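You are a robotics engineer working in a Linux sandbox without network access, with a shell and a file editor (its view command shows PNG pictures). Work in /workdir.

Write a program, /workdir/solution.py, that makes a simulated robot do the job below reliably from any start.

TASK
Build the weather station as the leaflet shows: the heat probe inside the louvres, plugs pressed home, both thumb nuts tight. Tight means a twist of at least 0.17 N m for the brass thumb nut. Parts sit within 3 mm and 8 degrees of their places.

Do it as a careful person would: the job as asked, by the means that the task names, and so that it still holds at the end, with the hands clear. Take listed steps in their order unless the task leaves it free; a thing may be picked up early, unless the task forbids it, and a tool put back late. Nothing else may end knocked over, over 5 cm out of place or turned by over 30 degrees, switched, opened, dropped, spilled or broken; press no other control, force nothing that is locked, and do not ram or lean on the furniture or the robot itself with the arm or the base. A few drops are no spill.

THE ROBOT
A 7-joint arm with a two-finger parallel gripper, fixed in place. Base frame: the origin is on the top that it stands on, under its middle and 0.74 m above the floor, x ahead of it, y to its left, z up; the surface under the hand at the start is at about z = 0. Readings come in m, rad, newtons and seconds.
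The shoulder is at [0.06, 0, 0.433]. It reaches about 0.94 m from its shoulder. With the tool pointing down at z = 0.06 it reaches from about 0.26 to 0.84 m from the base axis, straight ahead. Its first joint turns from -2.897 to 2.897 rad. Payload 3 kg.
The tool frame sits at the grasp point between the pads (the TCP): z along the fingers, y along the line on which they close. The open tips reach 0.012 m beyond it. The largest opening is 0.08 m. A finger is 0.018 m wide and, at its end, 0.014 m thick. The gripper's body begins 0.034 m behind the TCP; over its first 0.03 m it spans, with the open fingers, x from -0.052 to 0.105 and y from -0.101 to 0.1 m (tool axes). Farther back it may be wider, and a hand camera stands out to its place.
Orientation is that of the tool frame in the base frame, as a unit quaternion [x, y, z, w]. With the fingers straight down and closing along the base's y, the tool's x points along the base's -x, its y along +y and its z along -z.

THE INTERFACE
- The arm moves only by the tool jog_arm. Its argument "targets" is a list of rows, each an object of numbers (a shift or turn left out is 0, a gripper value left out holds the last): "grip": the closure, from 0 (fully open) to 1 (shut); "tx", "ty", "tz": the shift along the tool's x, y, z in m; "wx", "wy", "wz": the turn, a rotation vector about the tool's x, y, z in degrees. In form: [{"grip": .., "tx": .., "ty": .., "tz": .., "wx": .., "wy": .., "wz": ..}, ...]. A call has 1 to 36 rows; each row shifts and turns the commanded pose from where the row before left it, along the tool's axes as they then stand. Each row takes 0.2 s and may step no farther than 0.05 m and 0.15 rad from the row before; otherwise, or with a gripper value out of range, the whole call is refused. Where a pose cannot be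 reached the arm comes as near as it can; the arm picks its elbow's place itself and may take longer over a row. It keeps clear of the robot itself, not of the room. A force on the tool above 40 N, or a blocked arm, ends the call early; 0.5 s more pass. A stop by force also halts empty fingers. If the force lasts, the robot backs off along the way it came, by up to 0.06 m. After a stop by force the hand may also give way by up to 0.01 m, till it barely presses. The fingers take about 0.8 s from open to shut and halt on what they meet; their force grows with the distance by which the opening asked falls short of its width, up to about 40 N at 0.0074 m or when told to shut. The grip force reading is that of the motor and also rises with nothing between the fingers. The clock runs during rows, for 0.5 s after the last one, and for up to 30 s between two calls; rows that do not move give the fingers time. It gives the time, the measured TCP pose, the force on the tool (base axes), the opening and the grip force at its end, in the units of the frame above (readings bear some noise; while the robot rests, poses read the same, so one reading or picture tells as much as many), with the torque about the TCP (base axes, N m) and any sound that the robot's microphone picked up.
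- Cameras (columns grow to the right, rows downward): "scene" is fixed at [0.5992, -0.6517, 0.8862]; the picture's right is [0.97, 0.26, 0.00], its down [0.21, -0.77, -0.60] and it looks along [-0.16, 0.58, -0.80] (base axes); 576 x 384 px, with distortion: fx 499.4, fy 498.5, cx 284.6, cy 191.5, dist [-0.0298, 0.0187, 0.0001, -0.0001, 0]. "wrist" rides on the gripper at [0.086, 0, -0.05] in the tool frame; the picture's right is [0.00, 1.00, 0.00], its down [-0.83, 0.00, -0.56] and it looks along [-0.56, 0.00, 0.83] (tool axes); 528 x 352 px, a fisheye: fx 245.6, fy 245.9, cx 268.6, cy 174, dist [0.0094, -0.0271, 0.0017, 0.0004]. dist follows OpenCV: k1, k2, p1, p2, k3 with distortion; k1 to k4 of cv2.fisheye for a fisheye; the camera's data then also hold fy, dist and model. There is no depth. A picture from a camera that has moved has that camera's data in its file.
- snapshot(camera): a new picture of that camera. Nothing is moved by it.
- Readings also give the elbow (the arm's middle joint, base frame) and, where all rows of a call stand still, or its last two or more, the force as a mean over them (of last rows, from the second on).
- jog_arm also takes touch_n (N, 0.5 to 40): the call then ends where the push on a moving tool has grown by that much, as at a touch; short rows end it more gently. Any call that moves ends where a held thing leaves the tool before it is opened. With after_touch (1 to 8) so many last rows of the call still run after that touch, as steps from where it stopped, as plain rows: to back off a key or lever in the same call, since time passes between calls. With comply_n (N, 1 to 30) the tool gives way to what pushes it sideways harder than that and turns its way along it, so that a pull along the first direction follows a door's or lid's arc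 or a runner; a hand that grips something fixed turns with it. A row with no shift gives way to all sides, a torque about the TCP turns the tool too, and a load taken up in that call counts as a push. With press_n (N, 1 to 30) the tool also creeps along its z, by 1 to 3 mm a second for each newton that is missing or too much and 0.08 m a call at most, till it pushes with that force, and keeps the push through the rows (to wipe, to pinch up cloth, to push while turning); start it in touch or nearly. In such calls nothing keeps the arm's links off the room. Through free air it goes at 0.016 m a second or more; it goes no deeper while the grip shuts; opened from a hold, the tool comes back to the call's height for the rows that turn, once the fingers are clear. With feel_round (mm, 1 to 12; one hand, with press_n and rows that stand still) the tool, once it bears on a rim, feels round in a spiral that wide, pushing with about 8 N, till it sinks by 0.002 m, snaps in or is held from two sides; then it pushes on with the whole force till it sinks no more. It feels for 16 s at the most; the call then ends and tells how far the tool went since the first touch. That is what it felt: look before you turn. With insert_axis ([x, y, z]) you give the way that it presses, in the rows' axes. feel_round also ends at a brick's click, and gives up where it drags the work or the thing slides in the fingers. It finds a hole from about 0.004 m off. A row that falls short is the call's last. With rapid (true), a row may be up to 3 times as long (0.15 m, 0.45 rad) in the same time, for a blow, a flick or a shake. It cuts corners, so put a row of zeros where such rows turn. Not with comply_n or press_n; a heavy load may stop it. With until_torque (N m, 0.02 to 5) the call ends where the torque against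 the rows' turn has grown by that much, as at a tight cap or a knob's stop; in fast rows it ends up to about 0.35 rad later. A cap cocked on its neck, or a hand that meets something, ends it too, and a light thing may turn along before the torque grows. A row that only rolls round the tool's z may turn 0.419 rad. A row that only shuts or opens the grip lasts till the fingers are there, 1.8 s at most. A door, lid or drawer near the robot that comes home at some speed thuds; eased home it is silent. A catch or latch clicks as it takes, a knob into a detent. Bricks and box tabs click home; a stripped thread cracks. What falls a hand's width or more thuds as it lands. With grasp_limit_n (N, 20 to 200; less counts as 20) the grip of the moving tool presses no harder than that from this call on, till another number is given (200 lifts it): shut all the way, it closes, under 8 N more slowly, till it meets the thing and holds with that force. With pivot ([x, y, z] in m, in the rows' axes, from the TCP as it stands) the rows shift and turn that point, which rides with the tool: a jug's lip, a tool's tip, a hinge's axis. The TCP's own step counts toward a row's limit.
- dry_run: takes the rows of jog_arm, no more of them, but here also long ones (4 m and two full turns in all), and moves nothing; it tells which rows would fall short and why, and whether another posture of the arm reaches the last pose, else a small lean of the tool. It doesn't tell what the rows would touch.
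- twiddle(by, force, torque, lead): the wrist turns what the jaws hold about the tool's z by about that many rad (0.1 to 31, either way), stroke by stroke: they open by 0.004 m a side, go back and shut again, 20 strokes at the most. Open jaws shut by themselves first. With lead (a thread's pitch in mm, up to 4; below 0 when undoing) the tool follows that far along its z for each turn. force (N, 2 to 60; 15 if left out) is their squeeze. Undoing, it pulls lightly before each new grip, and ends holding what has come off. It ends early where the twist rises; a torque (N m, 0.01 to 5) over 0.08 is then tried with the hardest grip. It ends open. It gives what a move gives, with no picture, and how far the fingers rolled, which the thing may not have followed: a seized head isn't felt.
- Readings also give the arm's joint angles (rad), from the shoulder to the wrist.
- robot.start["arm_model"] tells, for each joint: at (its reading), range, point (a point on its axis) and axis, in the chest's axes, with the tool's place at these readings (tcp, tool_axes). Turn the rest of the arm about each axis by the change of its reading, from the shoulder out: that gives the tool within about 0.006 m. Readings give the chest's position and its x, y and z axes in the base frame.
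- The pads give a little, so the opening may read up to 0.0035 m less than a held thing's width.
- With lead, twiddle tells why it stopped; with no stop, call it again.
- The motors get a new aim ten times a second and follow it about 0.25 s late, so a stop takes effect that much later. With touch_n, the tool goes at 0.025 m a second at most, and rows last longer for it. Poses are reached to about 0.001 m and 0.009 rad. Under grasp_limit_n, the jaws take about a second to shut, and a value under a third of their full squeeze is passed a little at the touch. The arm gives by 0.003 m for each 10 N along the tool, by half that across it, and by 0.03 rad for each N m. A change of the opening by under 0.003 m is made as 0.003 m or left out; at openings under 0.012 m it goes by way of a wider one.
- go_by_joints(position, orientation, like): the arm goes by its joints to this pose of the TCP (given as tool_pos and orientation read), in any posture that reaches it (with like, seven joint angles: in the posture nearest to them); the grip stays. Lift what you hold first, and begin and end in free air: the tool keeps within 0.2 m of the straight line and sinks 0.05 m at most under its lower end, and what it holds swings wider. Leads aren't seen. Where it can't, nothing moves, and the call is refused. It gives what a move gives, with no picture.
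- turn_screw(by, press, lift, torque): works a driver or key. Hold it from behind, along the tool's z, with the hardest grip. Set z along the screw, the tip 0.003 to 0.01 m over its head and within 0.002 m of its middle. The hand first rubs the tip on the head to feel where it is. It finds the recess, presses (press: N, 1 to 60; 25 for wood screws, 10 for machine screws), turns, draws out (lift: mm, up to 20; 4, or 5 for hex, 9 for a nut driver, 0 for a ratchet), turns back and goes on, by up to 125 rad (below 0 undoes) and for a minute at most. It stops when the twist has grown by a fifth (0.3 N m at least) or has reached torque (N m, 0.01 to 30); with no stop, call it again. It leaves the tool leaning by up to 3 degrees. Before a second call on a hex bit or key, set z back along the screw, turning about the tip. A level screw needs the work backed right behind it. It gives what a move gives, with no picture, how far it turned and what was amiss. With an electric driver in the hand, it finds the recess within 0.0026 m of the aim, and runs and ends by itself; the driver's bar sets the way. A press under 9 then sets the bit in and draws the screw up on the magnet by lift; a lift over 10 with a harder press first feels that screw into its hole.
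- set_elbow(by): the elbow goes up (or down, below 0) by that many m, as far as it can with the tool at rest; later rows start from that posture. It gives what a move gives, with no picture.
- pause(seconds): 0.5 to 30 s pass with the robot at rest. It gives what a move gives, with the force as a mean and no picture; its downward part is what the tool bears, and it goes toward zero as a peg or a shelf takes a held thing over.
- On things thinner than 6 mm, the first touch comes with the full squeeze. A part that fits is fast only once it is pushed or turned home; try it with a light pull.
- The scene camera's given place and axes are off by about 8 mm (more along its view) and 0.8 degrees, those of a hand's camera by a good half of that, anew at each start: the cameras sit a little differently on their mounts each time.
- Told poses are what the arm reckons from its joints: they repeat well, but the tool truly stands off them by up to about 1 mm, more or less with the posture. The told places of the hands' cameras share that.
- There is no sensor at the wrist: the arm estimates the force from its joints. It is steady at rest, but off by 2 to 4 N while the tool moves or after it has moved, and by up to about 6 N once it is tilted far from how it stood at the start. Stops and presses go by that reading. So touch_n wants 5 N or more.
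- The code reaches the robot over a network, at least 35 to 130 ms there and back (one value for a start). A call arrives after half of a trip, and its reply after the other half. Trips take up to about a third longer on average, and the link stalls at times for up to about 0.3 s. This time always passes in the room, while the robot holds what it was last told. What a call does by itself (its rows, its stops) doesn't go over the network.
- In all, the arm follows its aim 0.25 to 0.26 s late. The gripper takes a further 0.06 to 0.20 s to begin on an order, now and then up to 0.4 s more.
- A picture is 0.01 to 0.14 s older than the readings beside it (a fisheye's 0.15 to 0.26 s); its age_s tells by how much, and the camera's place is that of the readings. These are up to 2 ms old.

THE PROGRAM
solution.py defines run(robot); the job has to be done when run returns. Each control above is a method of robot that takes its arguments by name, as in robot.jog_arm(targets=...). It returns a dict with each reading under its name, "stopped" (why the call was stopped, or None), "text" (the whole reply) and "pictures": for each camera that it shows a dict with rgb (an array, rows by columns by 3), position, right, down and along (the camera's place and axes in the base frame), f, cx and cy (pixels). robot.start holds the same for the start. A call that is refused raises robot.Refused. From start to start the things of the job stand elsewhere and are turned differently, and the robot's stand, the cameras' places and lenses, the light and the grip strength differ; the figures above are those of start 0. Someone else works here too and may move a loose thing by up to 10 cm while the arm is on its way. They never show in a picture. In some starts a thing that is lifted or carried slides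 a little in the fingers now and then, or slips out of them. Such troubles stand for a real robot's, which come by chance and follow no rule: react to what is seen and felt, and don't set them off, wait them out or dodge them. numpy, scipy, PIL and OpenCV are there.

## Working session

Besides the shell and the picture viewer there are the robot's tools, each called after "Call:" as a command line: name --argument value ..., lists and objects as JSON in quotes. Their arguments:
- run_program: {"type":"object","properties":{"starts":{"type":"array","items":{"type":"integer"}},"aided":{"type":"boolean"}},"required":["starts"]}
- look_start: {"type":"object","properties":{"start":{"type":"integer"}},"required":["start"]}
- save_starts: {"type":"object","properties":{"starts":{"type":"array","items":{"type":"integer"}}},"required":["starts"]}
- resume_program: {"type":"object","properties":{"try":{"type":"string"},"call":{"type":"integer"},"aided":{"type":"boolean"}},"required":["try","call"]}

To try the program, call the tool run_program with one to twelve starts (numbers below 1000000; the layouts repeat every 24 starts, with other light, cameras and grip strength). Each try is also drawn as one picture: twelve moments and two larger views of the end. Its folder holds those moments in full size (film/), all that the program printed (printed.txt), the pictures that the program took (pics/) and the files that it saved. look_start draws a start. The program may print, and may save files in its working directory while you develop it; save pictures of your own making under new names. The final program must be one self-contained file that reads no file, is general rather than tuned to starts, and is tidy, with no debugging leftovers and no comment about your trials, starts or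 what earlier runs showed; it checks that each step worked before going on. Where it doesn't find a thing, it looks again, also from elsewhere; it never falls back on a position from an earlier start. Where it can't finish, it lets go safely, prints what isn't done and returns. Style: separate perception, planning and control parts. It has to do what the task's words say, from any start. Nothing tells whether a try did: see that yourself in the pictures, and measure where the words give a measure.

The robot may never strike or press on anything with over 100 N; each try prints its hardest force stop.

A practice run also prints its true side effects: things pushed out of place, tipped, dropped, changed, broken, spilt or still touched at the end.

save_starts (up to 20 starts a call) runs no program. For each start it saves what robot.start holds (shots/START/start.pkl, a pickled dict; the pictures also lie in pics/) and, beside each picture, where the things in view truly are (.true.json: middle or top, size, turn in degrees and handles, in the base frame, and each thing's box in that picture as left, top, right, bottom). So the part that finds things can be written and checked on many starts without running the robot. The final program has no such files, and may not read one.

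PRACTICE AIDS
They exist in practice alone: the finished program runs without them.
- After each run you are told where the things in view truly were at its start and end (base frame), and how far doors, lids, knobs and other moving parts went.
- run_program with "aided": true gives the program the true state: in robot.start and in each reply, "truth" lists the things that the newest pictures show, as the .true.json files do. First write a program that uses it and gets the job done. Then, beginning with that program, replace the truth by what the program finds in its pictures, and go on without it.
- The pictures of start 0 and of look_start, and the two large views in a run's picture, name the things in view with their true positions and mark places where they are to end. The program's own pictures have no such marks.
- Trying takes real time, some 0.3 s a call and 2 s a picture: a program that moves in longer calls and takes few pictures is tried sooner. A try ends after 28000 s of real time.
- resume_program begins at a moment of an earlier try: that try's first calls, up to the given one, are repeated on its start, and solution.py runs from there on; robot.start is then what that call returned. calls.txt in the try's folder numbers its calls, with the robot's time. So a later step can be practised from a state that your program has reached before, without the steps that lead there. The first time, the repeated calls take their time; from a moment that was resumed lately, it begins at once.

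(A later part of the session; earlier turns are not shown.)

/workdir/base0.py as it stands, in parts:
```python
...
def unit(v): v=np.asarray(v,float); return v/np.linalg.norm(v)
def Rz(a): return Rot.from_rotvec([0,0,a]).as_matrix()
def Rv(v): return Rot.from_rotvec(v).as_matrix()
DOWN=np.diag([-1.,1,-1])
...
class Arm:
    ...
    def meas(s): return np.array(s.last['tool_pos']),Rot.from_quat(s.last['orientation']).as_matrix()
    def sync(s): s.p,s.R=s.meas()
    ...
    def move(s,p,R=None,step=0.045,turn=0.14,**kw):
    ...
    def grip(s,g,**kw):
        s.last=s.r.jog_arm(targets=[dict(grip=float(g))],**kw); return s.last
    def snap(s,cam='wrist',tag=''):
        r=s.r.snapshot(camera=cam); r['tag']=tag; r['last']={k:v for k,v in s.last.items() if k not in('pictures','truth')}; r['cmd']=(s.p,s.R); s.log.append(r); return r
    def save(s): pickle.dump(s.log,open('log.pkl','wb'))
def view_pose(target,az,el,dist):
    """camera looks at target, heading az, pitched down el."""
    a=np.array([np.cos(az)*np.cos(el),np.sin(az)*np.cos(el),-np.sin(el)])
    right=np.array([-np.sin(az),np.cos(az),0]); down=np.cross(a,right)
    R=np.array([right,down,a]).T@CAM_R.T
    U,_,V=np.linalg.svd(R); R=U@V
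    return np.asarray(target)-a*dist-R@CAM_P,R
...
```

View /workdir/v/a.png

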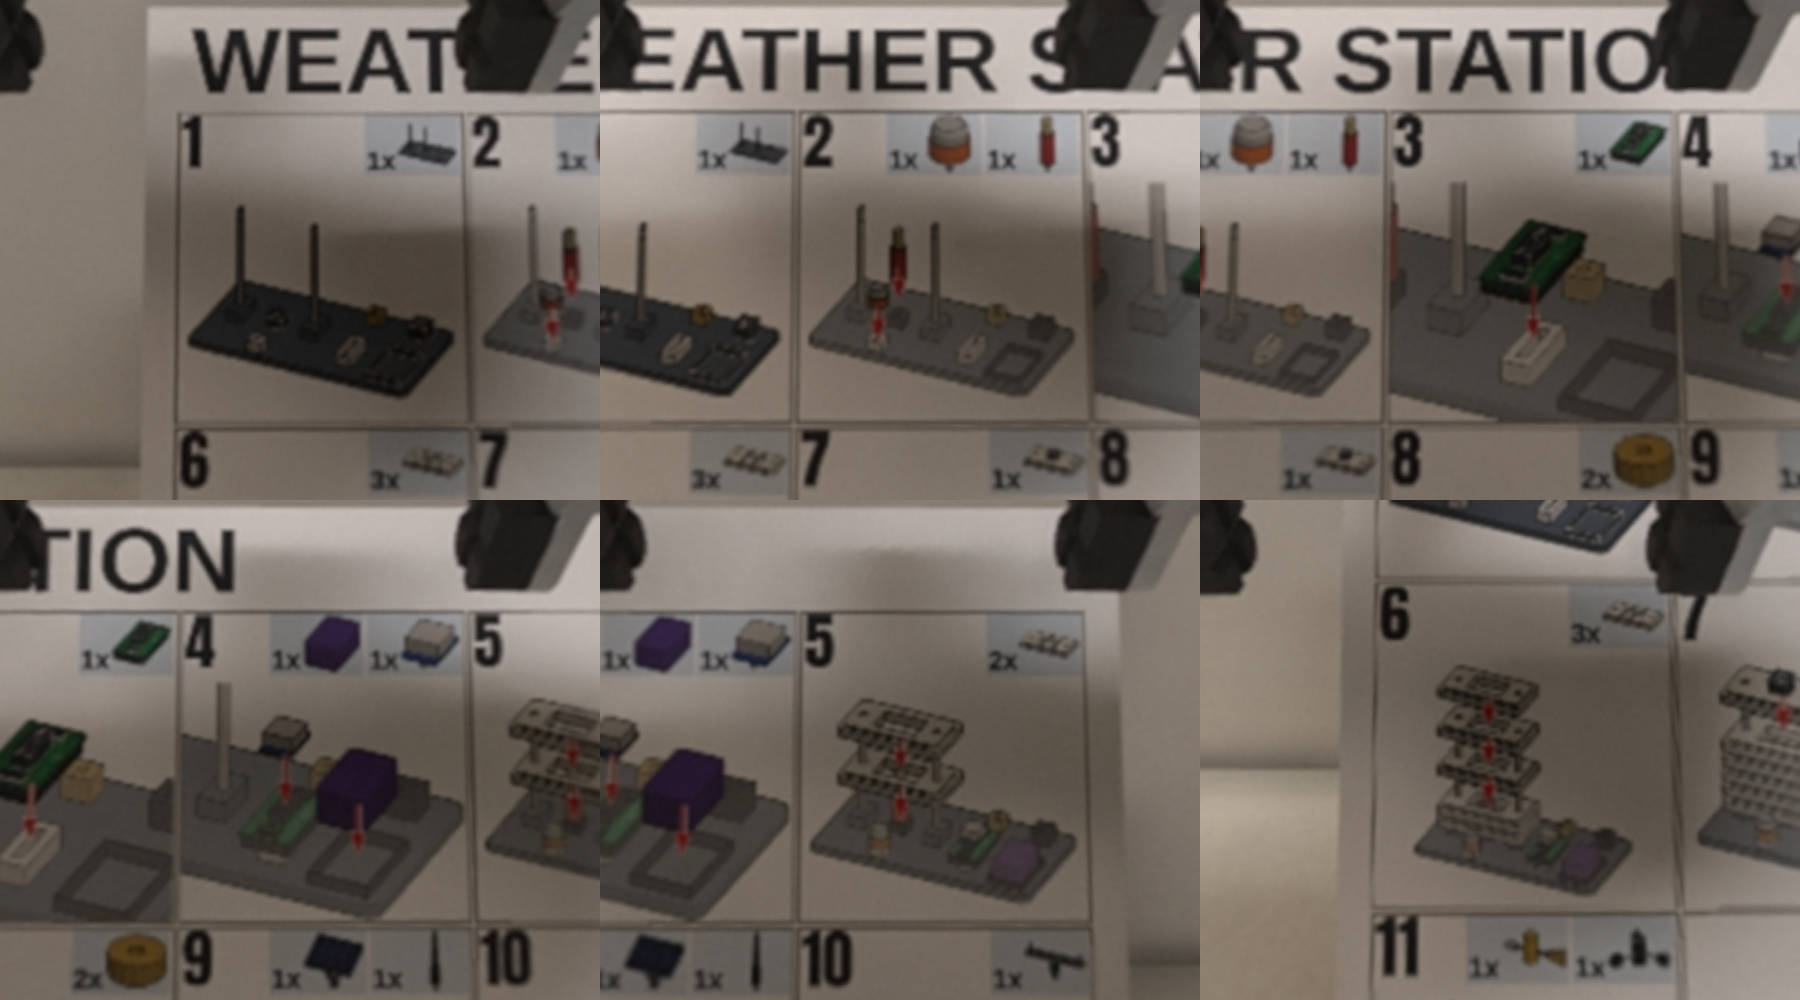

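View /workdir/v/b.png

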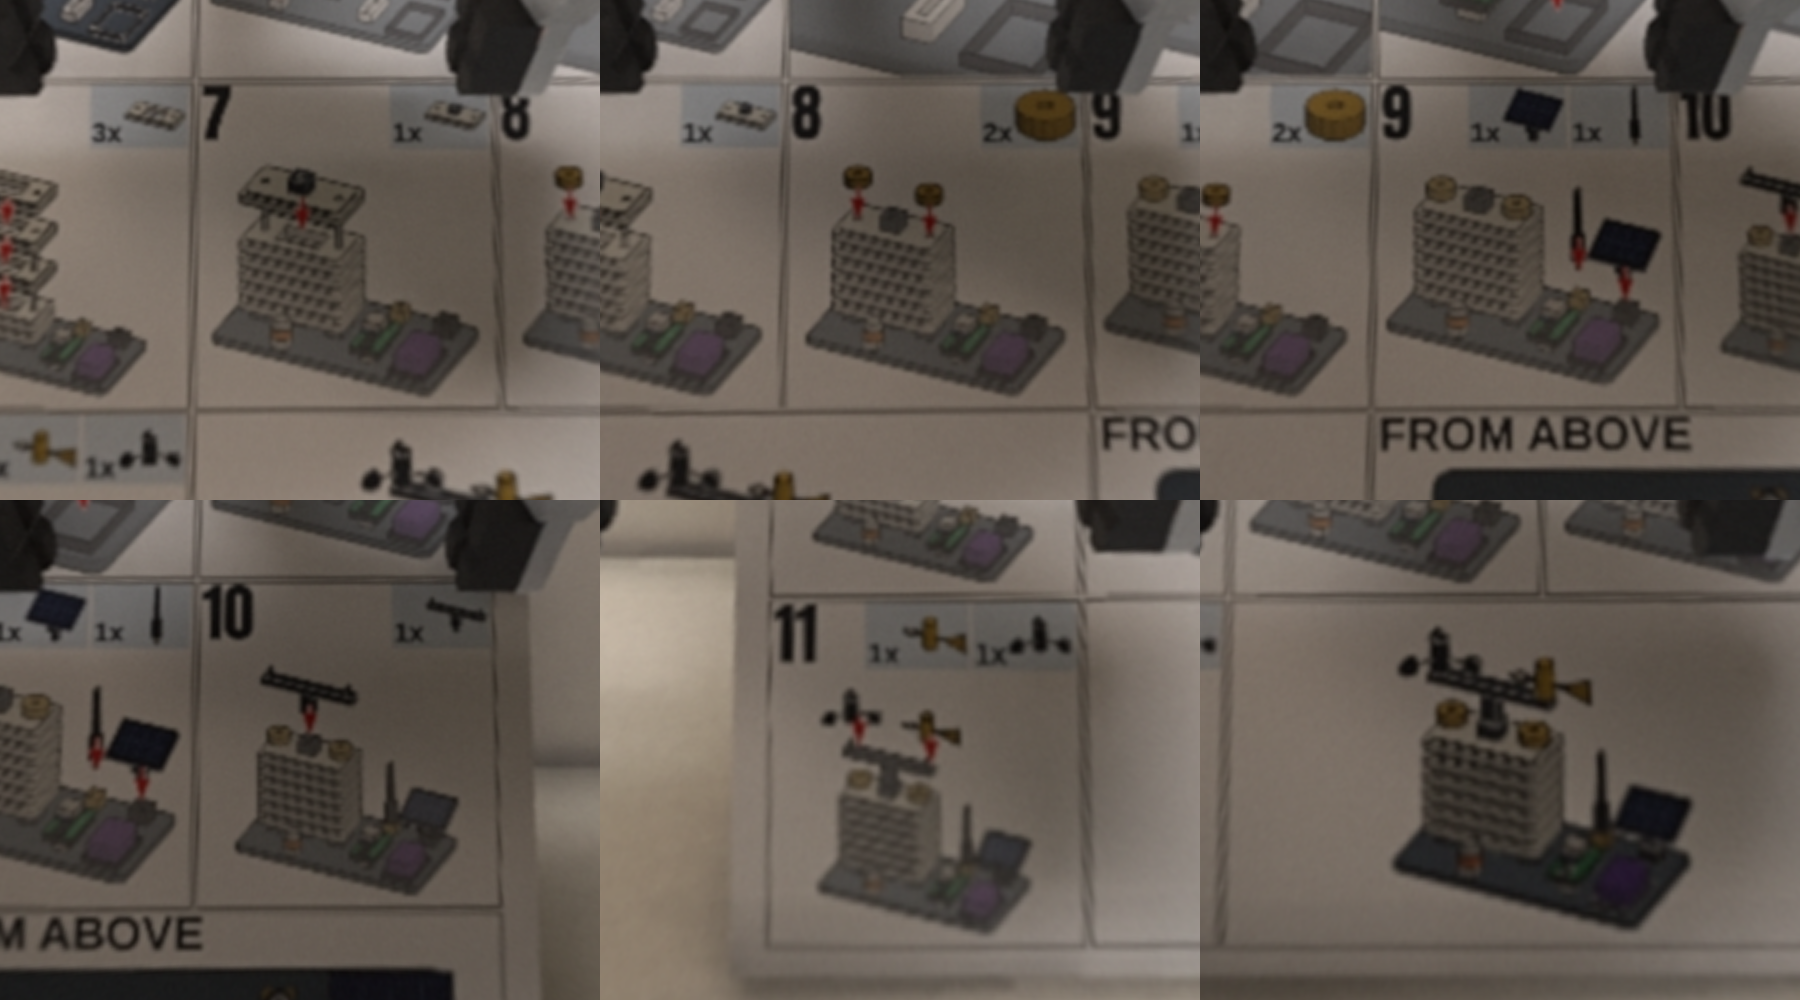

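View /workdir/v/c.png

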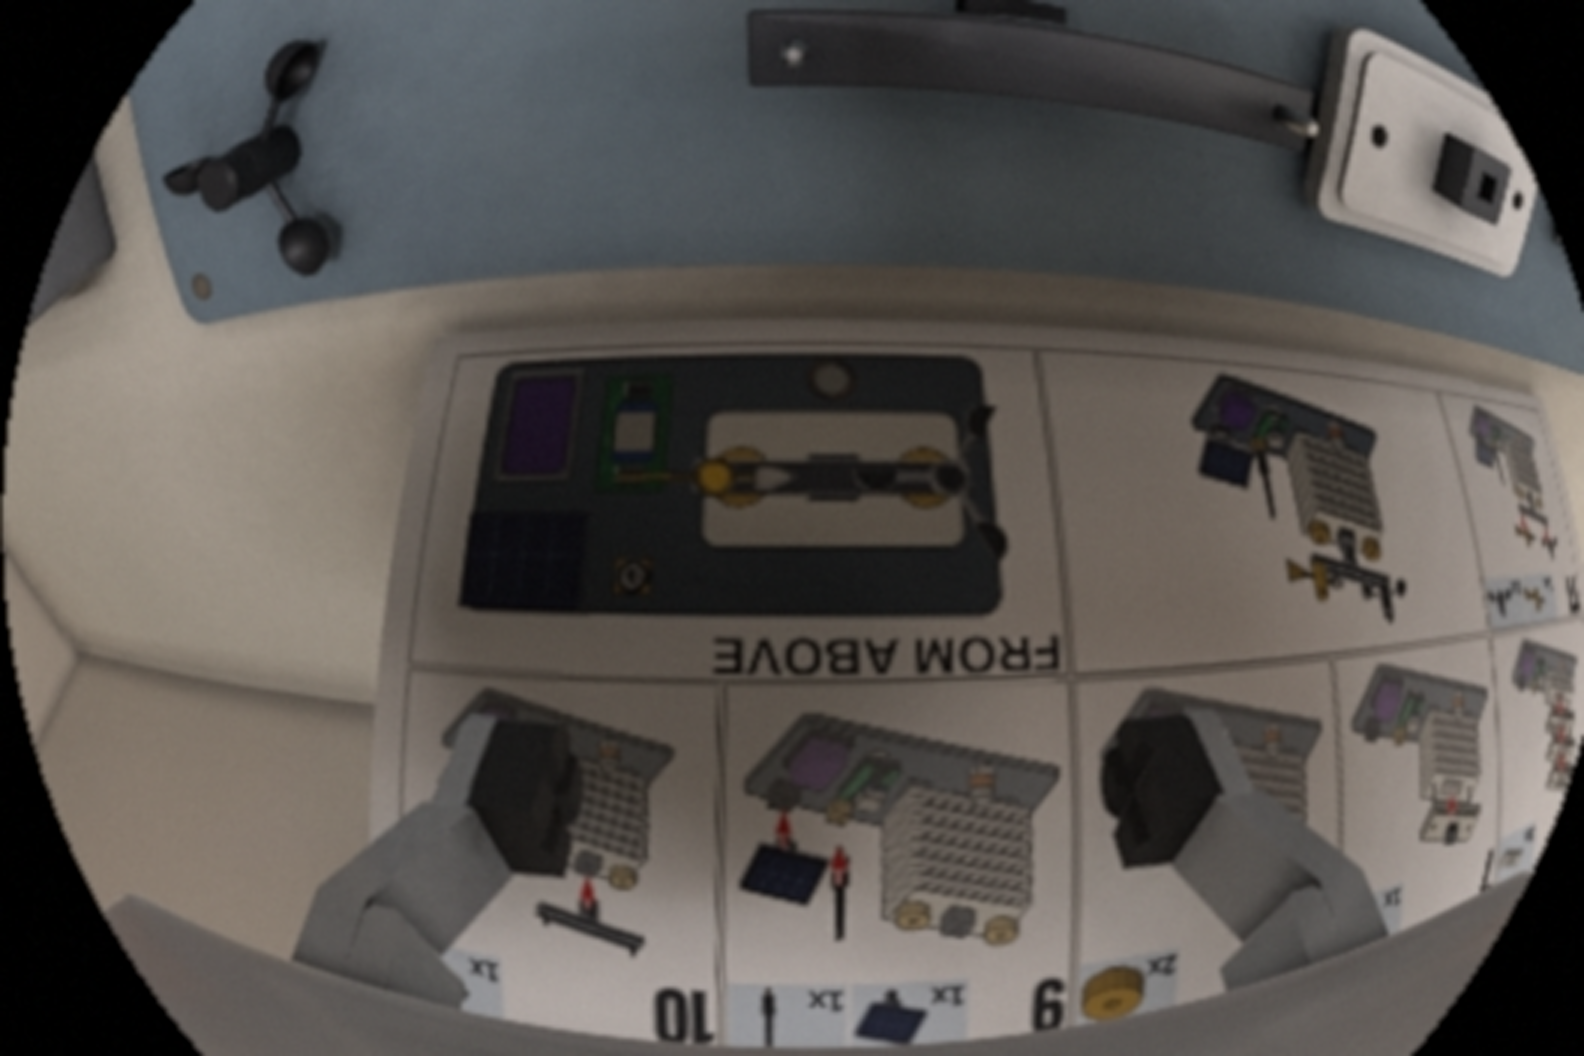

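View /workdir/runs/005_start22/film.png

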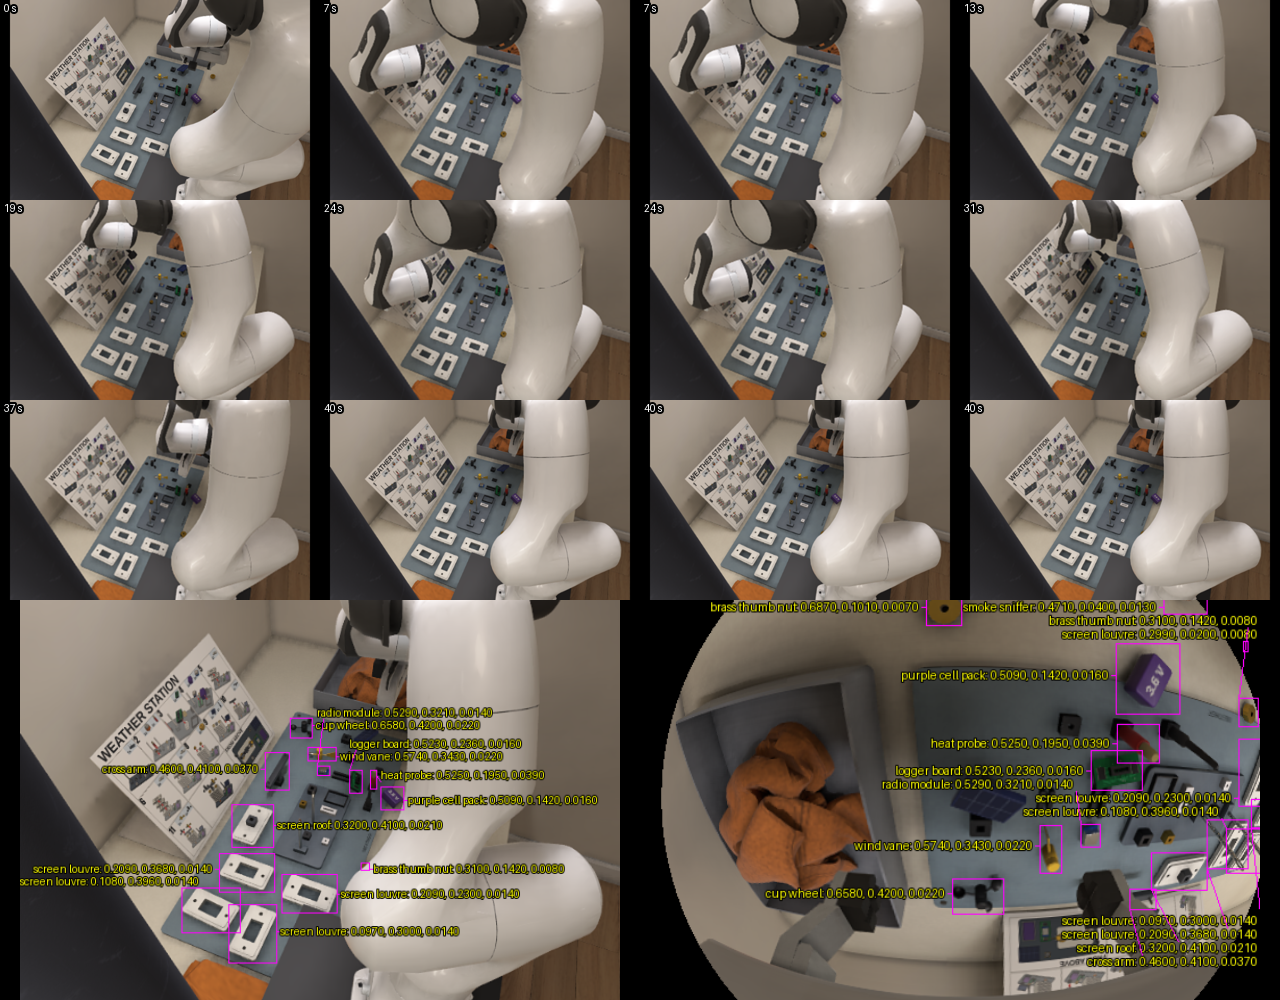

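```bash
cd /workdir; python3 -c "
from base0 import *
L=pickle.load(open('runs/005_start22/log.pkl','rb'))
cv2.imwrite('v/c.png',cv2.resize(L[15]['pictures']['wrist']['rgb'][::-1,::-1,::-1],None,fx=3,fy=3,interpolation=cv2.INTER_CUBIC))
print(L[15]['last']['text'])
"
```

```text
time_s: 38.0
tool_pos: [0.5254, 0.2047, 0.1816]
orientation: [0.708, -0.706, 0.001, 0.001]
ft_force: [-0.2, 1.1, -0.4]
mean force: [-0.09, 1.08, -0.43]
moment: [-0.25, -0.06, 0.0]
finger_gap: 0.08
gripper_force: 0.0
joint angles: [0.649, 0.354, -0.213, 2.361, 0.166, 0.442, -1.278]
elbow: [0.2179, 0.0979, 0.702]
joints allow a turn about the tool's z of: [4.014, -3.142]
chest position: [-0.0001, 0.0, 0.433]
chest axes: [[1.0, 0.0, 0.0], [0.0, 1.0, 0.0], [0.0, 0.0, 1.0]]
```

View /workdir/v/c.png

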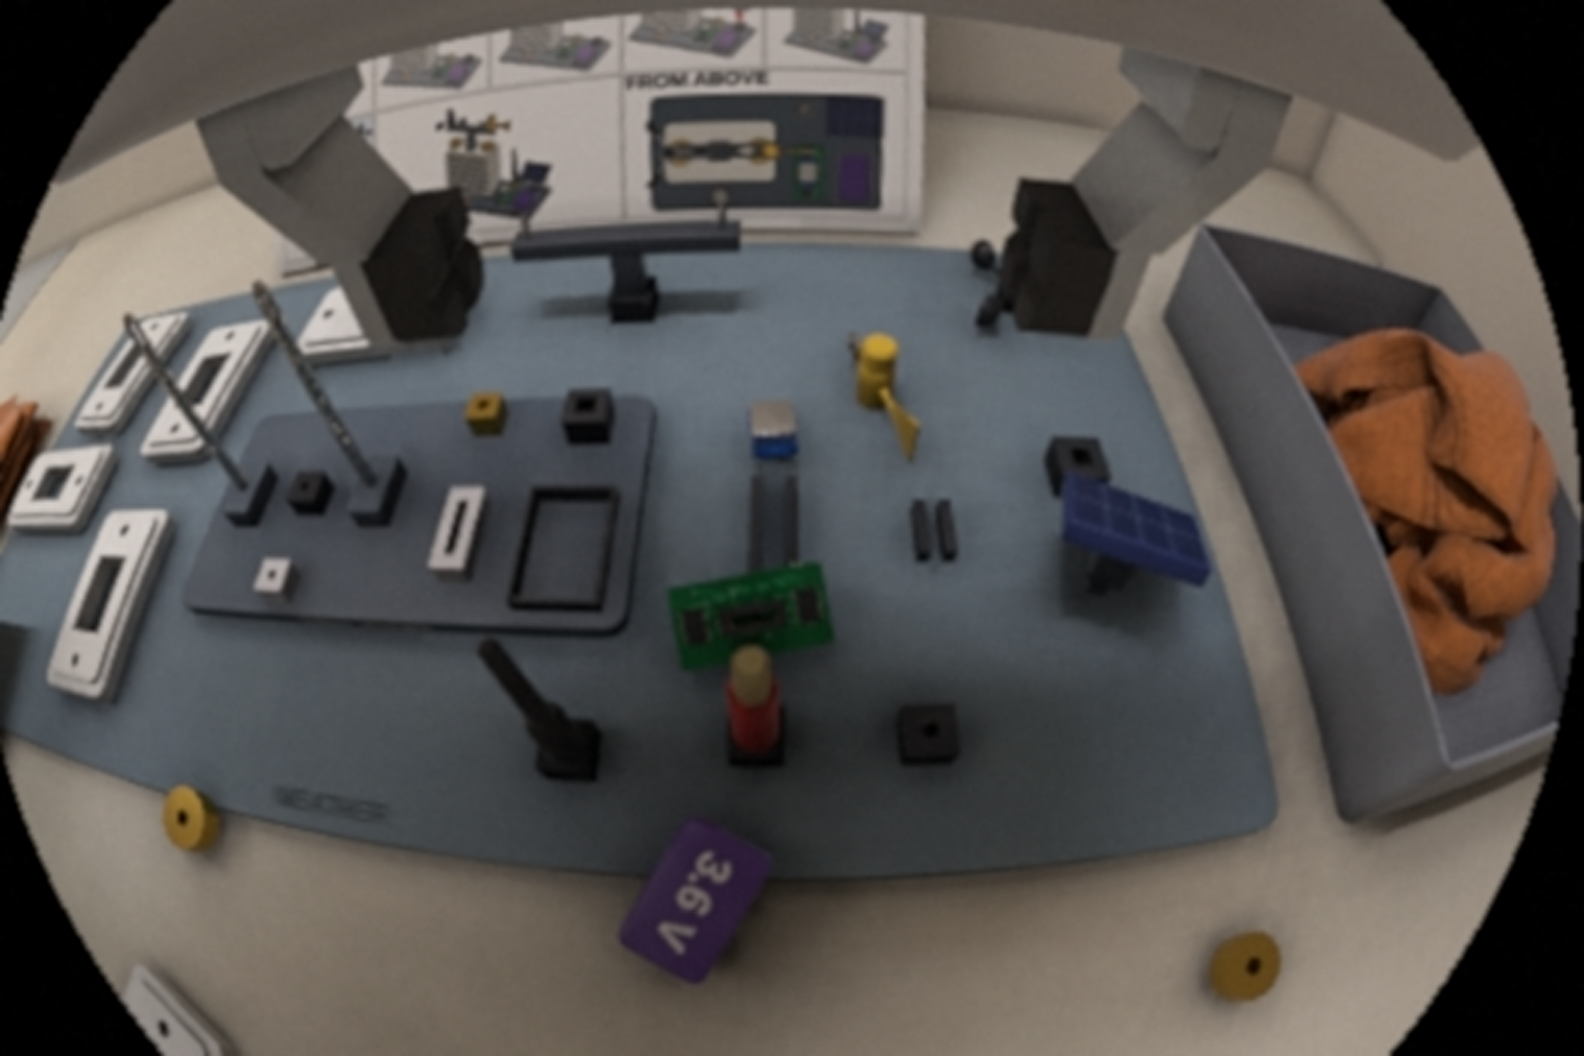

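```bash
cd /workdir; python3 -c "
from base0 import *
for i in list(range(32))+[48]:
    s=pickle.load(open(f'shots/{i}/start.pkl','rb')); p=s['pictures']['scene']; w=s['pictures']['wrist']
    def sh(p):
        g=p['rgb'].astype(np.float32).mean(2); a=cv2.GaussianBlur(g,(0,0),0.6); b=cv2.GaussianBlur(g,(0,0),2)
        G=lambda x:np.hypot(*np.gradient(x))[80:-80,120:-120]
        return round(float(np.percentile(G(a),99.5)/np.percentile(G(b),99.5)),2), int(g[80:-80,120:-120].mean()), round(float(np.median(np.abs(g-cv2.GaussianBlur(g,(0,0),1.5)))),2)
    print(i,p['position'],p['f'],p['model'],round(np.linalg.norm(p['position']+0.15*p['along']-[0.06,0,0.433]),2),sh(p),sh(w),w['cx'],w['cy'],w['dist'][0])
"
```

```text
0 [ 0.5992 -0.6517  0.8862] 499.4 radial 0.83 (2.59, 125, 2.15) (2.01, 152, 1.28) 268.6 174.0 0.0094
1 [ 0.9148 -0.2434  0.8012] 465.0 radial 0.84 (2.73, 134, 1.5) (1.93, 142, 1.24) 268.6 174.0 0.0094
2 [ 0.9372 -0.1437  0.8707] 499.4 radial 0.87 (2.3, 101, 1.06) (1.61, 108, 0.8) 268.6 174.0 0.0094
3 [ 0.967  -0.0189  0.963 ] 480.9 radial 0.92 (2.43, 111, 2.01) (2.22, 126, 1.61) 268.6 174.0 0.0094
4 [ 0.4916 -0.7843  0.7684] 493.5 radial 0.83 (2.59, 120, 1.12) (2.12, 140, 1.3) 268.6 174.0 0.0094
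5 [ 0.4589 -0.1594  1.4588] 499.4 radial 0.97 (2.32, 124, 0.87) (1.96, 108, 1.38) 268.6 174.0 0.0094
6 [ 1.0633 -0.0833  0.8233] 405.2 radial 0.96 (2.34, 154, 1.22) (2.02, 174, 0.91) 268.6 174.0 0.0094
7 [ 0.4561 -0.7533  0.8975] 499.4 radial 0.84 (2.53, 144, 1.63) (2.17, 122, 0.94) 268.6 174.0 0.0094
8 [-0.1356 -0.8642  0.9014] 499.4 radial 0.87 (2.26, 114, 0.94) (1.9, 106, 0.82) 268.6 174.0 0.0094
9 [ 0.5067 -0.271   1.4088] 499.4 radial 0.97 (2.48, 128, 1.9) (2.05, 120, 0.74) 268.6 174.0 0.0094
10 [ 0.9121 -0.2987  0.8447] 474.0 radial 0.87 (2.41, 123, 1.75) (2.05, 115, 1.02) 268.6 174.0 0.0094
11 [ 0.9619 -0.1113  0.8883] 387.2 radial 0.9 (2.42, 142, 1.05) (2.19, 132, 0.99) 268.6 174.0 0.0094
12 [ 0.9476 -0.0291  0.8759] 472.4 radial 0.87 (2.64, 139, 1.76) (2.25, 138, 1.26) 268.6 174.0 0.0094
13 [ 0.0454 -0.2529  0.7759] 499.4 radial 0.31 (2.45, 119, 1.14) (2.44, 113, 1.05) 268.6 174.0 0.0094
14 [ 0.5183 -0.762   0.8817] 474.0 radial 0.87 (2.32, 123, 1.24) (2.13, 106, 1.23) 268.6 174.0 0.0094
15 [-0.0587 -0.8641  0.8069] 499.4 radial 0.83 (2.27, 144, 1.36) (1.94, 160, 1.11) 268.6 174.0 0.0094
16 [ 0.9672 -0.3782  0.688 ] 499.4 radial 0.89 (2.72, 123, 1.54) (1.82, 106, 1.22) 268.6 174.0 0.0094
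17 [ 0.4022 -0.6404  0.548 ] 219.8 radial 0.63 (2.3, 125, 0.65) (2.2, 91, 1.51) 268.6 174.0 0.0094
18 [ 0.2894 -0.2874  1.0696] 392.5 radial 0.61 (2.33, 39, 0.83) (1.95, 148, 1.42) 268.6 174.0 0.0094
19 [ 0.9555 -0.0499  0.9287] 499.4 radial 0.91 (2.31, 127, 1.1) (1.7, 126, 0.59) 268.6 174.0 0.0094
20 [ 1.0031 -0.3181  0.7737] 499.0 radial 0.93 (2.7, 154, 1.35) (2.09, 142, 1.37) 268.6 174.0 0.0094
21 [ 0.9209 -0.2407  0.73  ] 440.5 radial 0.82 (2.85, 111, 1.04) (2.27, 136, 2.16) 268.6 174.0 0.0094
22 [-0.1867  0.0704  0.8531] 445.2 radial 0.36 (2.22, 130, 0.76) (1.66, 107, 0.69) 268.6 174.0 0.0094
23 [ 1.0008 -0.0361  0.8806] 498.5 radial 0.92 (2.52, 137, 1.52) (1.86, 159, 0.77) 268.6 174.0 0.0094
24 [ 0.4695 -0.8275  0.7451] 499.4 radial 0.85 (2.29, 139, 0.95) (2.7, 140, 2.0) 268.6 174.0 0.0094
25 [ 0.991  -0.0781  0.8355] 499.4 radial 0.9 (2.25, 105, 1.27) (2.08, 115, 0.98) 268.6 174.0 0.0094
26 [1.0004 0.0698 0.8831] 499.4 radial 0.92 (2.22, 115, 1.32) (1.81, 124, 1.16) 268.6 174.0 0.0094
27 [0.5804 0.0043 1.1221] 400.7 radial 0.74 (2.54, 130, 1.17) (2.22, 149, 1.61) 268.6 174.0 0.0094
28 [ 0.5089 -0.7533  0.7981] 480.4 radial 0.83 (2.64, 139, 1.47) (2.46, 111, 1.15) 268.6 174.0 0.0094
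29 [ 0.8426 -0.107   1.4186] 471.9 radial 1.13 (2.69, 121, 0.95) (1.69, 131, 0.83) 268.6 174.0 0.0094
30 [ 1.0432 -0.2349  0.7578] 453.8 radial 0.94 (2.71, 131, 1.17) (1.59, 137, 1.01) 268.6 174.0 0.0094
31 [ 0.3525 -0.7522  0.9064] 499.4 radial 0.81 (2.66, 102, 1.05) (2.55, 95, 2.13) 268.6 174.0 0.0094
48 [ 0.6716 -0.6135  0.8883] 499.4 radial 0.85 (2.25, 148, 1.89) (1.82, 132, 1.56) 268.6 174.0 0.0094
```

```bash
cd /workdir; cat > ex2.py <<'E'
SPEC={'smoke sniffer':(None,.022,.019),'heat probe':(None,.04,.014),'logger board':(0,.02,.028),'purple cell pack':(0,.02,.028),'radio module':(0,.018,.018),'screen louvre':(90,.015,.056),'screen roof':(90,.015,.056),'brass thumb nut':(None,.014,.025),'solar panel':(0,.04,.052),'stub aerial':(None,.055,.013),'cross arm':(90,.042,.014),'wind vane':(90,.03,.016),'cup wheel':(None,.03,.014)}
def wrap(a,m=2*np.pi): return (a+m/2)%m-m/2
def brief(l): return ' '.join(f"{k}={l.get(k)}" for k in('time_s','tool_pos','ft_force','finger_gap','gripper_force','stopped'))
def run(robot):
    A=Arm(robot); T=robot.start['truth']
    hp=[t for t in T if t['name']=='heat probe'][0]; a=np.radians(hp['yaw']); o=np.array(hp['centre'])*[1,1,0]
    W=lambda q:o+Rz(a)@np.array(q)
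    def go(p,R,**k): A.move(p,R,**k); A.move(p,R)
    try:
        c=W([-0.144,0.084,0.02])
        for az,el,d,dx in((-80,56,.22,0),(-40,56,.22,0),(0,56,.22,0),(45,56,.22,0),(90,56,.22,0),(90,75,.24,-.04),(90,75,.18,.07),(90,56,.22,0),(90,35,.2,-.04),(90,56,.22,.04),(135,56,.22,0),(180,56,.22,0.0),(180,56,.16,0.07),(90,56,.3,0.07)):
            p,R=view_pose(c+Rz(a)@[dx,0,0.01],a+np.radians(az),np.radians(el),d); go(p,R); r=A.snap(tag='base'); print(az,el,p,brief(A.last))
            for t in r['truth']:
                if t['name'] not in [u['name'] for u in T]: T.append(t)
        print([t for t in T if t['name'] not in SPEC])
        sc=robot.start['pictures']['scene']; al=np.array(sc['along']); P=sc['position']+0.16*al
        rad=unit(P-[0.06,0,0.433]); zs=unit(rad-al*(rad@al))
        Rside=np.array([al,np.cross(zs,al),zs]).T
        def show(tag):
            q0=A.last['joint angles']; p0,R0=A.p,A.R
            for i,(R,off) in enumerate([(Rside@Rv([0,-np.pi/2,0]),0),(Rside@Rv([0,-np.pi/6,0])@Rz(0.5),0.0),(Rside,0),(Rside@Rz(np.pi/2),0)]):
                p=P-R[:,2]*0.012+al*(0.03 if i==3 else 0)
                if i==0:
                    A.last=robot.go_by_joints(position=p.tolist(),orientation=Rot.from_matrix(R).as_quat().tolist(),like=q0); A.sync()
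                go(p,R); A.snap('scene',tag=tag+':show'); print('  show',np.round(A.meas()[0]-p,4),A.last['finger_gap'])
            if tag=='empty':
                for R in (Rside@Rz(np.pi/2),Rside,Rside@Rv([0,-np.pi/2,0])):
                    go(P+al*0.25+R[:,2]*0.06,R); A.snap('scene',tag='hand')
                go(P,Rside)
                for g in (0.5,0.75,1.0,0): A.grip(g); A.move(A.p); A.snap('scene',tag='fingers'); A.snap(tag='fingers'); print(brief(A.last))
            A.last=robot.go_by_joints(position=p0.tolist(),orientation=Rot.from_matrix(R0).as_quat().tolist(),like=q0); A.sync(); go(p0,R0)
        go(np.array([0.4,-0.3,0.3]),Rz(-0.3)@DOWN); show('empty')
        for name,(cl,h,w) in SPEC.items():
            ts=[t for t in T if t['name']==name and t['tilt']==0]
            t=min(ts,key=lambda t:abs(np.hypot(*t['centre'][:2])-0.45)); c=np.array(t['centre']); pref=np.arctan2(c[1],c[0]-0.06)+0.4
            az=pref if cl is None else pref+wrap(np.radians(t['yaw']+cl+90)-pref,np.pi)
            R=Rz(az)@DOWN; g=np.array([c[0],c[1],t['foot_top_z'][0]+h])
            A.move(g*[1,1,0]+[0,0,0.2],R); A.grip(max(0,1-(w+0.018)/0.08))
            go(g+[0,0,0.06],R); A.snap(tag=name+':above')
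            go(g,R,step=0.01); A.snap(tag=name+':open'); print(name,g,brief(A.last))
            A.grip(1,grasp_limit_n=200); A.move(g); print('  ',brief(A.last)); A.snap(tag=name+':shut')
            A.move(g+[0,0,0.03],step=0.005); go(g*[1,1,0]+[0,0,0.28],R); A.snap(tag=name+':held'); print('  ',brief(A.last))
            show(name)
            A.move(g+[0,0,0.03]); A.move(g+[0,0,0.0],step=0.004,touch_n=8); print('  ',brief(A.last))
            A.grip(max(0,1-(w+0.018)/0.08)); A.move(A.p+[0,0,0.06],step=0.02); A.move(g*[1,1,0]+[0,0,0.2])
    finally: A.save()
E
cat base0.py ex2.py > solution.py
```

```text
(no output)
```

Call:
run_program --starts '[31]' --aided true

```text
start 31: the program crashed; ended at 99 s after 103 calls; force stops 0; side effects: ws sniffer is still touched; picture: runs/006_start31/film.png
truly, at the start (base frame, m): purple cell pack middle [0.37, -0.317, 0.011], turned 164.0 degrees; screen louvre middle [0.21, -0.075, 0.008], turned -54.0 degrees; screen louvre middle [0.281, 0.144, 0.014], turned -45.0 degrees; screen louvre middle [0.347, 0.308, 0.011], turned 124.0 degrees; screen louvre middle [0.31, 0.015, 0.014], turned 45.0 degrees; screen louvre middle [0.42, 0.14, 0.014], turned 35.0 degrees; screen roof middle [0.516, 0.064, 0.021], turned -45.0 degrees; cup wheel middle [0.753, -0.232, 0.022], turned -132.0 degrees; wind vane middle [0.7, -0.103, 0.022], turned 48.0 degrees; heat probe middle [0.509, -0.233, 0.039], turned -45.0 degrees; smoke sniffer middle [0.631, -0.355, 0.019], turned 43.0 degrees; logger board middle [0.569, -0.18, 0.019], turned -45.0 degrees; radio module middle [0.558, -0.035, 0.014], turned -4.0 degrees; brass thumb nut middle [0.29, -0.172, 0.007], turned -167.0 degrees; brass thumb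 nut middle [0.383, -0.233, 0.007], turned 125.0 degrees; cross arm middle [0.615, -0.035, 0.037], turned -45.0 degrees
truly, at the end (base frame, m): purple cell pack middle [0.37, -0.317, 0.011], turned 164.0 degrees; screen louvre middle [0.21, -0.075, 0.008], turned -54.0 degrees; screen louvre middle [0.281, 0.144, 0.014], turned -45.0 degrees; screen louvre middle [0.347, 0.308, 0.011], turned 124.0 degrees; screen louvre middle [0.31, 0.015, 0.014], turned 45.0 degrees; screen louvre middle [0.42, 0.14, 0.014], turned 35.0 degrees; screen roof middle [0.516, 0.064, 0.021], turned -45.0 degrees; cup wheel middle [0.753, -0.232, 0.022], turned -132.0 degrees; wind vane middle [0.7, -0.103, 0.022], turned 48.0 degrees; heat probe middle [0.509, -0.233, 0.039], turned -45.0 degrees; smoke sniffer middle [0.629, -0.355, 0.27], turned 42.0 degrees; logger board middle [0.569, -0.18, 0.019], turned -45.0 degrees; radio module middle [0.558, -0.035, 0.014], turned -4.0 degrees; brass thumb nut middle [0.29, -0.172, 0.007], turned -167.0 degrees; brass thumb nut middle [0.383, -0.233, 0.007], turned 125.0 degrees; cross arm middle [0.615, -0.035, 0.037], turned -45.0 degrees
818] time_s=29.1 tool_pos=[0.4673, -0.1093, 0.1622] ft_force=[-1.9, -1.8, 0.8] finger_gap=0.08 gripper_force=0.0 stopped=None
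180 56 [ 0.49289701 -0.09810307  0.16203818] time_s=31.8 tool_pos=[0.4932, -0.0988, 0.1624] ft_force=[-1.3, -0.6, 1.1] finger_gap=0.08 gripper_force=0.0 stopped=None
180 56 [ 0.51866994 -0.123876    0.11229592] time_s=33.8 tool_pos=[0.5188, -0.1243, 0.113] ft_force=[-1.5, -2.2, 0.3] finger_gap=0.08 gripper_force=0.1 stopped=None
90 56 [ 0.45811492 -0.17923327  0.22836118] time_s=37.8 tool_pos=[0.458, -0.1795, 0.2288] ft_force=[-0.7, -2.0, -0.2] finger_gap=0.08 gripper_force=0.1 stopped=None
[]
  show [0.0003 0.0004 0.0001] 0.08
  show [ 0.0037 -0.0009 -0.0037] 0.08
  show [ 0.0057  0.0016 -0.0088] 0.08
  show [ 0.028  -0.0176 -0.0014] 0.08
time_s=70.5 tool_pos=[0.5499, -0.7527, 0.7128] ft_force=[-1.5, -3.6, -2.4] finger_gap=0.04 gripper_force=0.1 stopped=None
time_s=72.6 tool_pos=[0.5499, -0.7528, 0.7127] ft_force=[-1.6, -3.6, -2.3] finger_gap=0.02 gripper_force=0.2 stopped=None
time_s=74.7 tool_pos=[0.5499, -0.7528, 0.7127] ft_force=[-1.5, -3.7, -2.4] finger_gap=0.0 gripper_force=27.2 stopped=None
time_s=77.2 tool_pos=[0.5499, -0.7528, 0.7126] ft_force=[-1.5, -3.6, -2.3] finger_gap=0.0795 gripper_force=0.1 stopped=None
smoke sniffer [ 0.631 -0.355  0.028] time_s=92.1 tool_pos=[0.633, -0.3553, 0.03] ft_force=[1.0, 0.2, 3.0] finger_gap=0.0365 gripper_force=0.1 stopped=None
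   time_s=94.1 tool_pos=[0.6327, -0.3552, 0.0302] ft_force=[2.0, -0.1, 2.6] finger_gap=0.0178 gripper_force=34.1 stopped=None
   time_s=98.5 tool_pos=[0.6311, -0.3545, 0.2803] ft_force=[-1.3, -1.3, -0.2] finger_gap=0.0178 gripper_force=35.5 stopped=None
Traceback (most recent call last):
  File "solution.py", line 103, in run
    show(name)
    ~~~~^^^^^^
  File "solution.py", line 84, in show
    A.last=robot.go_by_joints(position=p.tolist(),orientation=Rot.from_matrix(R).as_quat().tolist(),like=q0); A.sync()
           ~~~~~~~~~~~~~~~~~~^^^^^^^^^^^^^^^^^^^^^^^^^^^^^^^^^^^^^^^^^^^^^^^^^^^^^^^^^^^^^^^^^^^^^^^^^^^^^^^
Refused: it found no way there; nothing moved
```

```bash
cd /workdir; grep -v show runs/006*/printed.txt | cut -c1-170 | head -80
```

```text
-80 56 [ 0.48792608 -0.04128514  0.16203818] time_s=4.6 tool_pos=[0.4881, -0.041, 0.1629] ft_force=[0.2, 0.2, 0.7] finger_gap=0.08 gripper_force=0.1 stopped=None
-40 56 [ 0.46332905 -0.03469438  0.16203818] time_s=7.3 tool_pos=[0.4631, -0.0351, 0.1624] ft_force=[-0.2, -0.5, 2.0] finger_gap=0.08 gripper_force=0.0 stopped=None
0 56 [ 0.44025018 -0.04545624  0.16203818] time_s=9.9 tool_pos=[0.4401, -0.0458, 0.163] ft_force=[0.7, -0.3, 2.4] finger_gap=0.08 gripper_force=0.1 stopped=None
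45 56 [ 0.42934666 -0.07177965  0.16203818] time_s=12.6 tool_pos=[0.4292, -0.0716, 0.1625] ft_force=[-1.1, -0.7, 0.7] finger_gap=0.08 gripper_force=0.0 stopped=None
90 56 [ 0.44025018 -0.09810307  0.16203818] time_s=15.4 tool_pos=[0.4398, -0.0982, 0.1623] ft_force=[-1.7, 0.8, -0.1] finger_gap=0.08 gripper_force=0.1 stopped=None
90 75 [ 0.44013649 -0.04164822  0.18628297] time_s=17.6 tool_pos=[0.4397, -0.0415, 0.1869] ft_force=[-0.3, -2.6, 1.4] finger_gap=0.08 gripper_force=0.1 stopped=None
90 75 [ 0.528899   -0.1084492   0.12832742] time_s=19.8 tool_pos=[0.5289, -0.1083, 0.129] ft_force=[0.2, -1.4, 2.4] finger_gap=0.08 gripper_force=0.0 stopped=None
90 56 [ 0.44025018 -0.09810307  0.16203818] time_s=21.9 tool_pos=[0.4404, -0.0981, 0.1627] ft_force=[-0.9, -0.7, 1.6] finger_gap=0.08 gripper_force=0.0 stopped=None
90 35 [ 0.3918398  -0.08994491  0.12845579] time_s=24.1 tool_pos=[0.3923, -0.0902, 0.1289] ft_force=[0.7, -1.1, -0.6] finger_gap=0.08 gripper_force=0.1 stopped=None
90 56 [ 0.46853445 -0.12638734  0.16203818] time_s=26.3 tool_pos=[0.469, -0.126, 0.1627] ft_force=[0.9, -1.3, -1.1] finger_gap=0.08 gripper_force=0.0 stopped=None
135 56 [ 0.46657359 -0.10900659  0.16203818] time_s=29.1 tool_pos=[0.4673, -0.1093, 0.1622] ft_force=[-1.9, -1.8, 0.8] finger_gap=0.08 gripper_force=0.0 stopped=None
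180 56 [ 0.49289701 -0.09810307  0.16203818] time_s=31.8 tool_pos=[0.4932, -0.0988, 0.1624] ft_force=[-1.3, -0.6, 1.1] finger_gap=0.08 gripper_force=0.0 stopped=None
180 56 [ 0.51866994 -0.123876    0.11229592] time_s=33.8 tool_pos=[0.5188, -0.1243, 0.113] ft_force=[-1.5, -2.2, 0.3] finger_gap=0.08 gripper_force=0.1 stopped=None
90 56 [ 0.45811492 -0.17923327  0.22836118] time_s=37.8 tool_pos=[0.458, -0.1795, 0.2288] ft_force=[-0.7, -2.0, -0.2] finger_gap=0.08 gripper_force=0.1 stopped=None
[]
time_s=70.5 tool_pos=[0.5499, -0.7527, 0.7128] ft_force=[-1.5, -3.6, -2.4] finger_gap=0.04 gripper_force=0.1 stopped=None
time_s=72.6 tool_pos=[0.5499, -0.7528, 0.7127] ft_force=[-1.6, -3.6, -2.3] finger_gap=0.02 gripper_force=0.2 stopped=None
time_s=74.7 tool_pos=[0.5499, -0.7528, 0.7127] ft_force=[-1.5, -3.7, -2.4] finger_gap=0.0 gripper_force=27.2 stopped=None
time_s=77.2 tool_pos=[0.5499, -0.7528, 0.7126] ft_force=[-1.5, -3.6, -2.3] finger_gap=0.0795 gripper_force=0.1 stopped=None
smoke sniffer [ 0.631 -0.355  0.028] time_s=92.1 tool_pos=[0.633, -0.3553, 0.03] ft_force=[1.0, 0.2, 3.0] finger_gap=0.0365 gripper_force=0.1 stopped=None
   time_s=94.1 tool_pos=[0.6327, -0.3552, 0.0302] ft_force=[2.0, -0.1, 2.6] finger_gap=0.0178 gripper_force=34.1 stopped=None
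   time_s=98.5 tool_pos=[0.6311, -0.3545, 0.2803] ft_force=[-1.3, -1.3, -0.2] finger_gap=0.0178 gripper_force=35.5 stopped=None
Traceback (most recent call last):
  File "solution.py", line 103, in run
    A.last=robot.go_by_joints(position=p.tolist(),orientation=Rot.from_matrix(R).as_quat().tolist(),like=q0); A.sync()
           ~~~~~~~~~~~~~~~~~~^^^^^^^^^^^^^^^^^^^^^^^^^^^^^^^^^^^^^^^^^^^^^^^^^^^^^^^^^^^^^^^^^^^^^^^^^^^^^^^
Refused: it found no way there; nothing moved
```

```bash
cd /workdir; cat > vw.py <<'E'
import cv2,numpy as np,pickle,glob
def load(n): return pickle.load(open(glob.glob(f'/workdir/runs/{n:03d}_*/log.pkl')[0],'rb'))
def pic(r): return list(r['pictures'].values())[0]
def grid(ims,n,fn='a',s=1,gam=1):
    h=max(i.shape[0] for i in ims); w=max(i.shape[1] for i in ims)
    ims=[np.pad(i,((0,h-i.shape[0]),(0,w-i.shape[1]),(0,0))) for i in ims]
    while len(ims)%n: ims.append(ims[0]*0)
    g=np.vstack([np.hstack(ims[i:i+n]) for i in range(0,len(ims),n)])
    if gam!=1: g=(255*(g/255.)**gam).astype(np.uint8)
    if s!=1: g=cv2.resize(g,None,fx=s,fy=s,interpolation=cv2.INTER_CUBIC if s>1 else cv2.INTER_AREA)
    cv2.imwrite(f'/workdir/v/{fn}.png',g[:,:,::-1])
E
python3 -c "
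from vw import *
L=load(6); print([(i,r['tag'],list(r['pictures'])[0]) for i,r in enumerate(L)][14:])
grid([pic(L[i])['rgb'] for i in (14,15,16,17,18,19,20,21,25)],3)
grid([pic(L[i])['rgb'][::-1,::-1] for i in (5,6,8,12)],2,'b',1.7,0.8)
"
```

```text
[(14, 'empty:show', 'scene'), (15, 'empty:show', 'scene'), (16, 'empty:show', 'scene'), (17, 'empty:show', 'scene'), (18, 'hand', 'scene'), (19, 'hand', 'scene'), (20, 'hand', 'scene'), (21, 'fingers', 'scene'), (22, 'fingers', 'wrist'), (23, 'fingers', 'scene'), (24, 'fingers', 'wrist'), (25, 'fingers', 'scene'), (26, 'fingers', 'wrist'), (27, 'fingers', 'scene'), (28, 'fingers', 'wrist'), (29, 'smoke sniffer:above', 'wrist'), (30, 'smoke sniffer:open', 'wrist'), (31, 'smoke sniffer:shut', 'wrist'), (32, 'smoke sniffer:held', 'wrist')]
```

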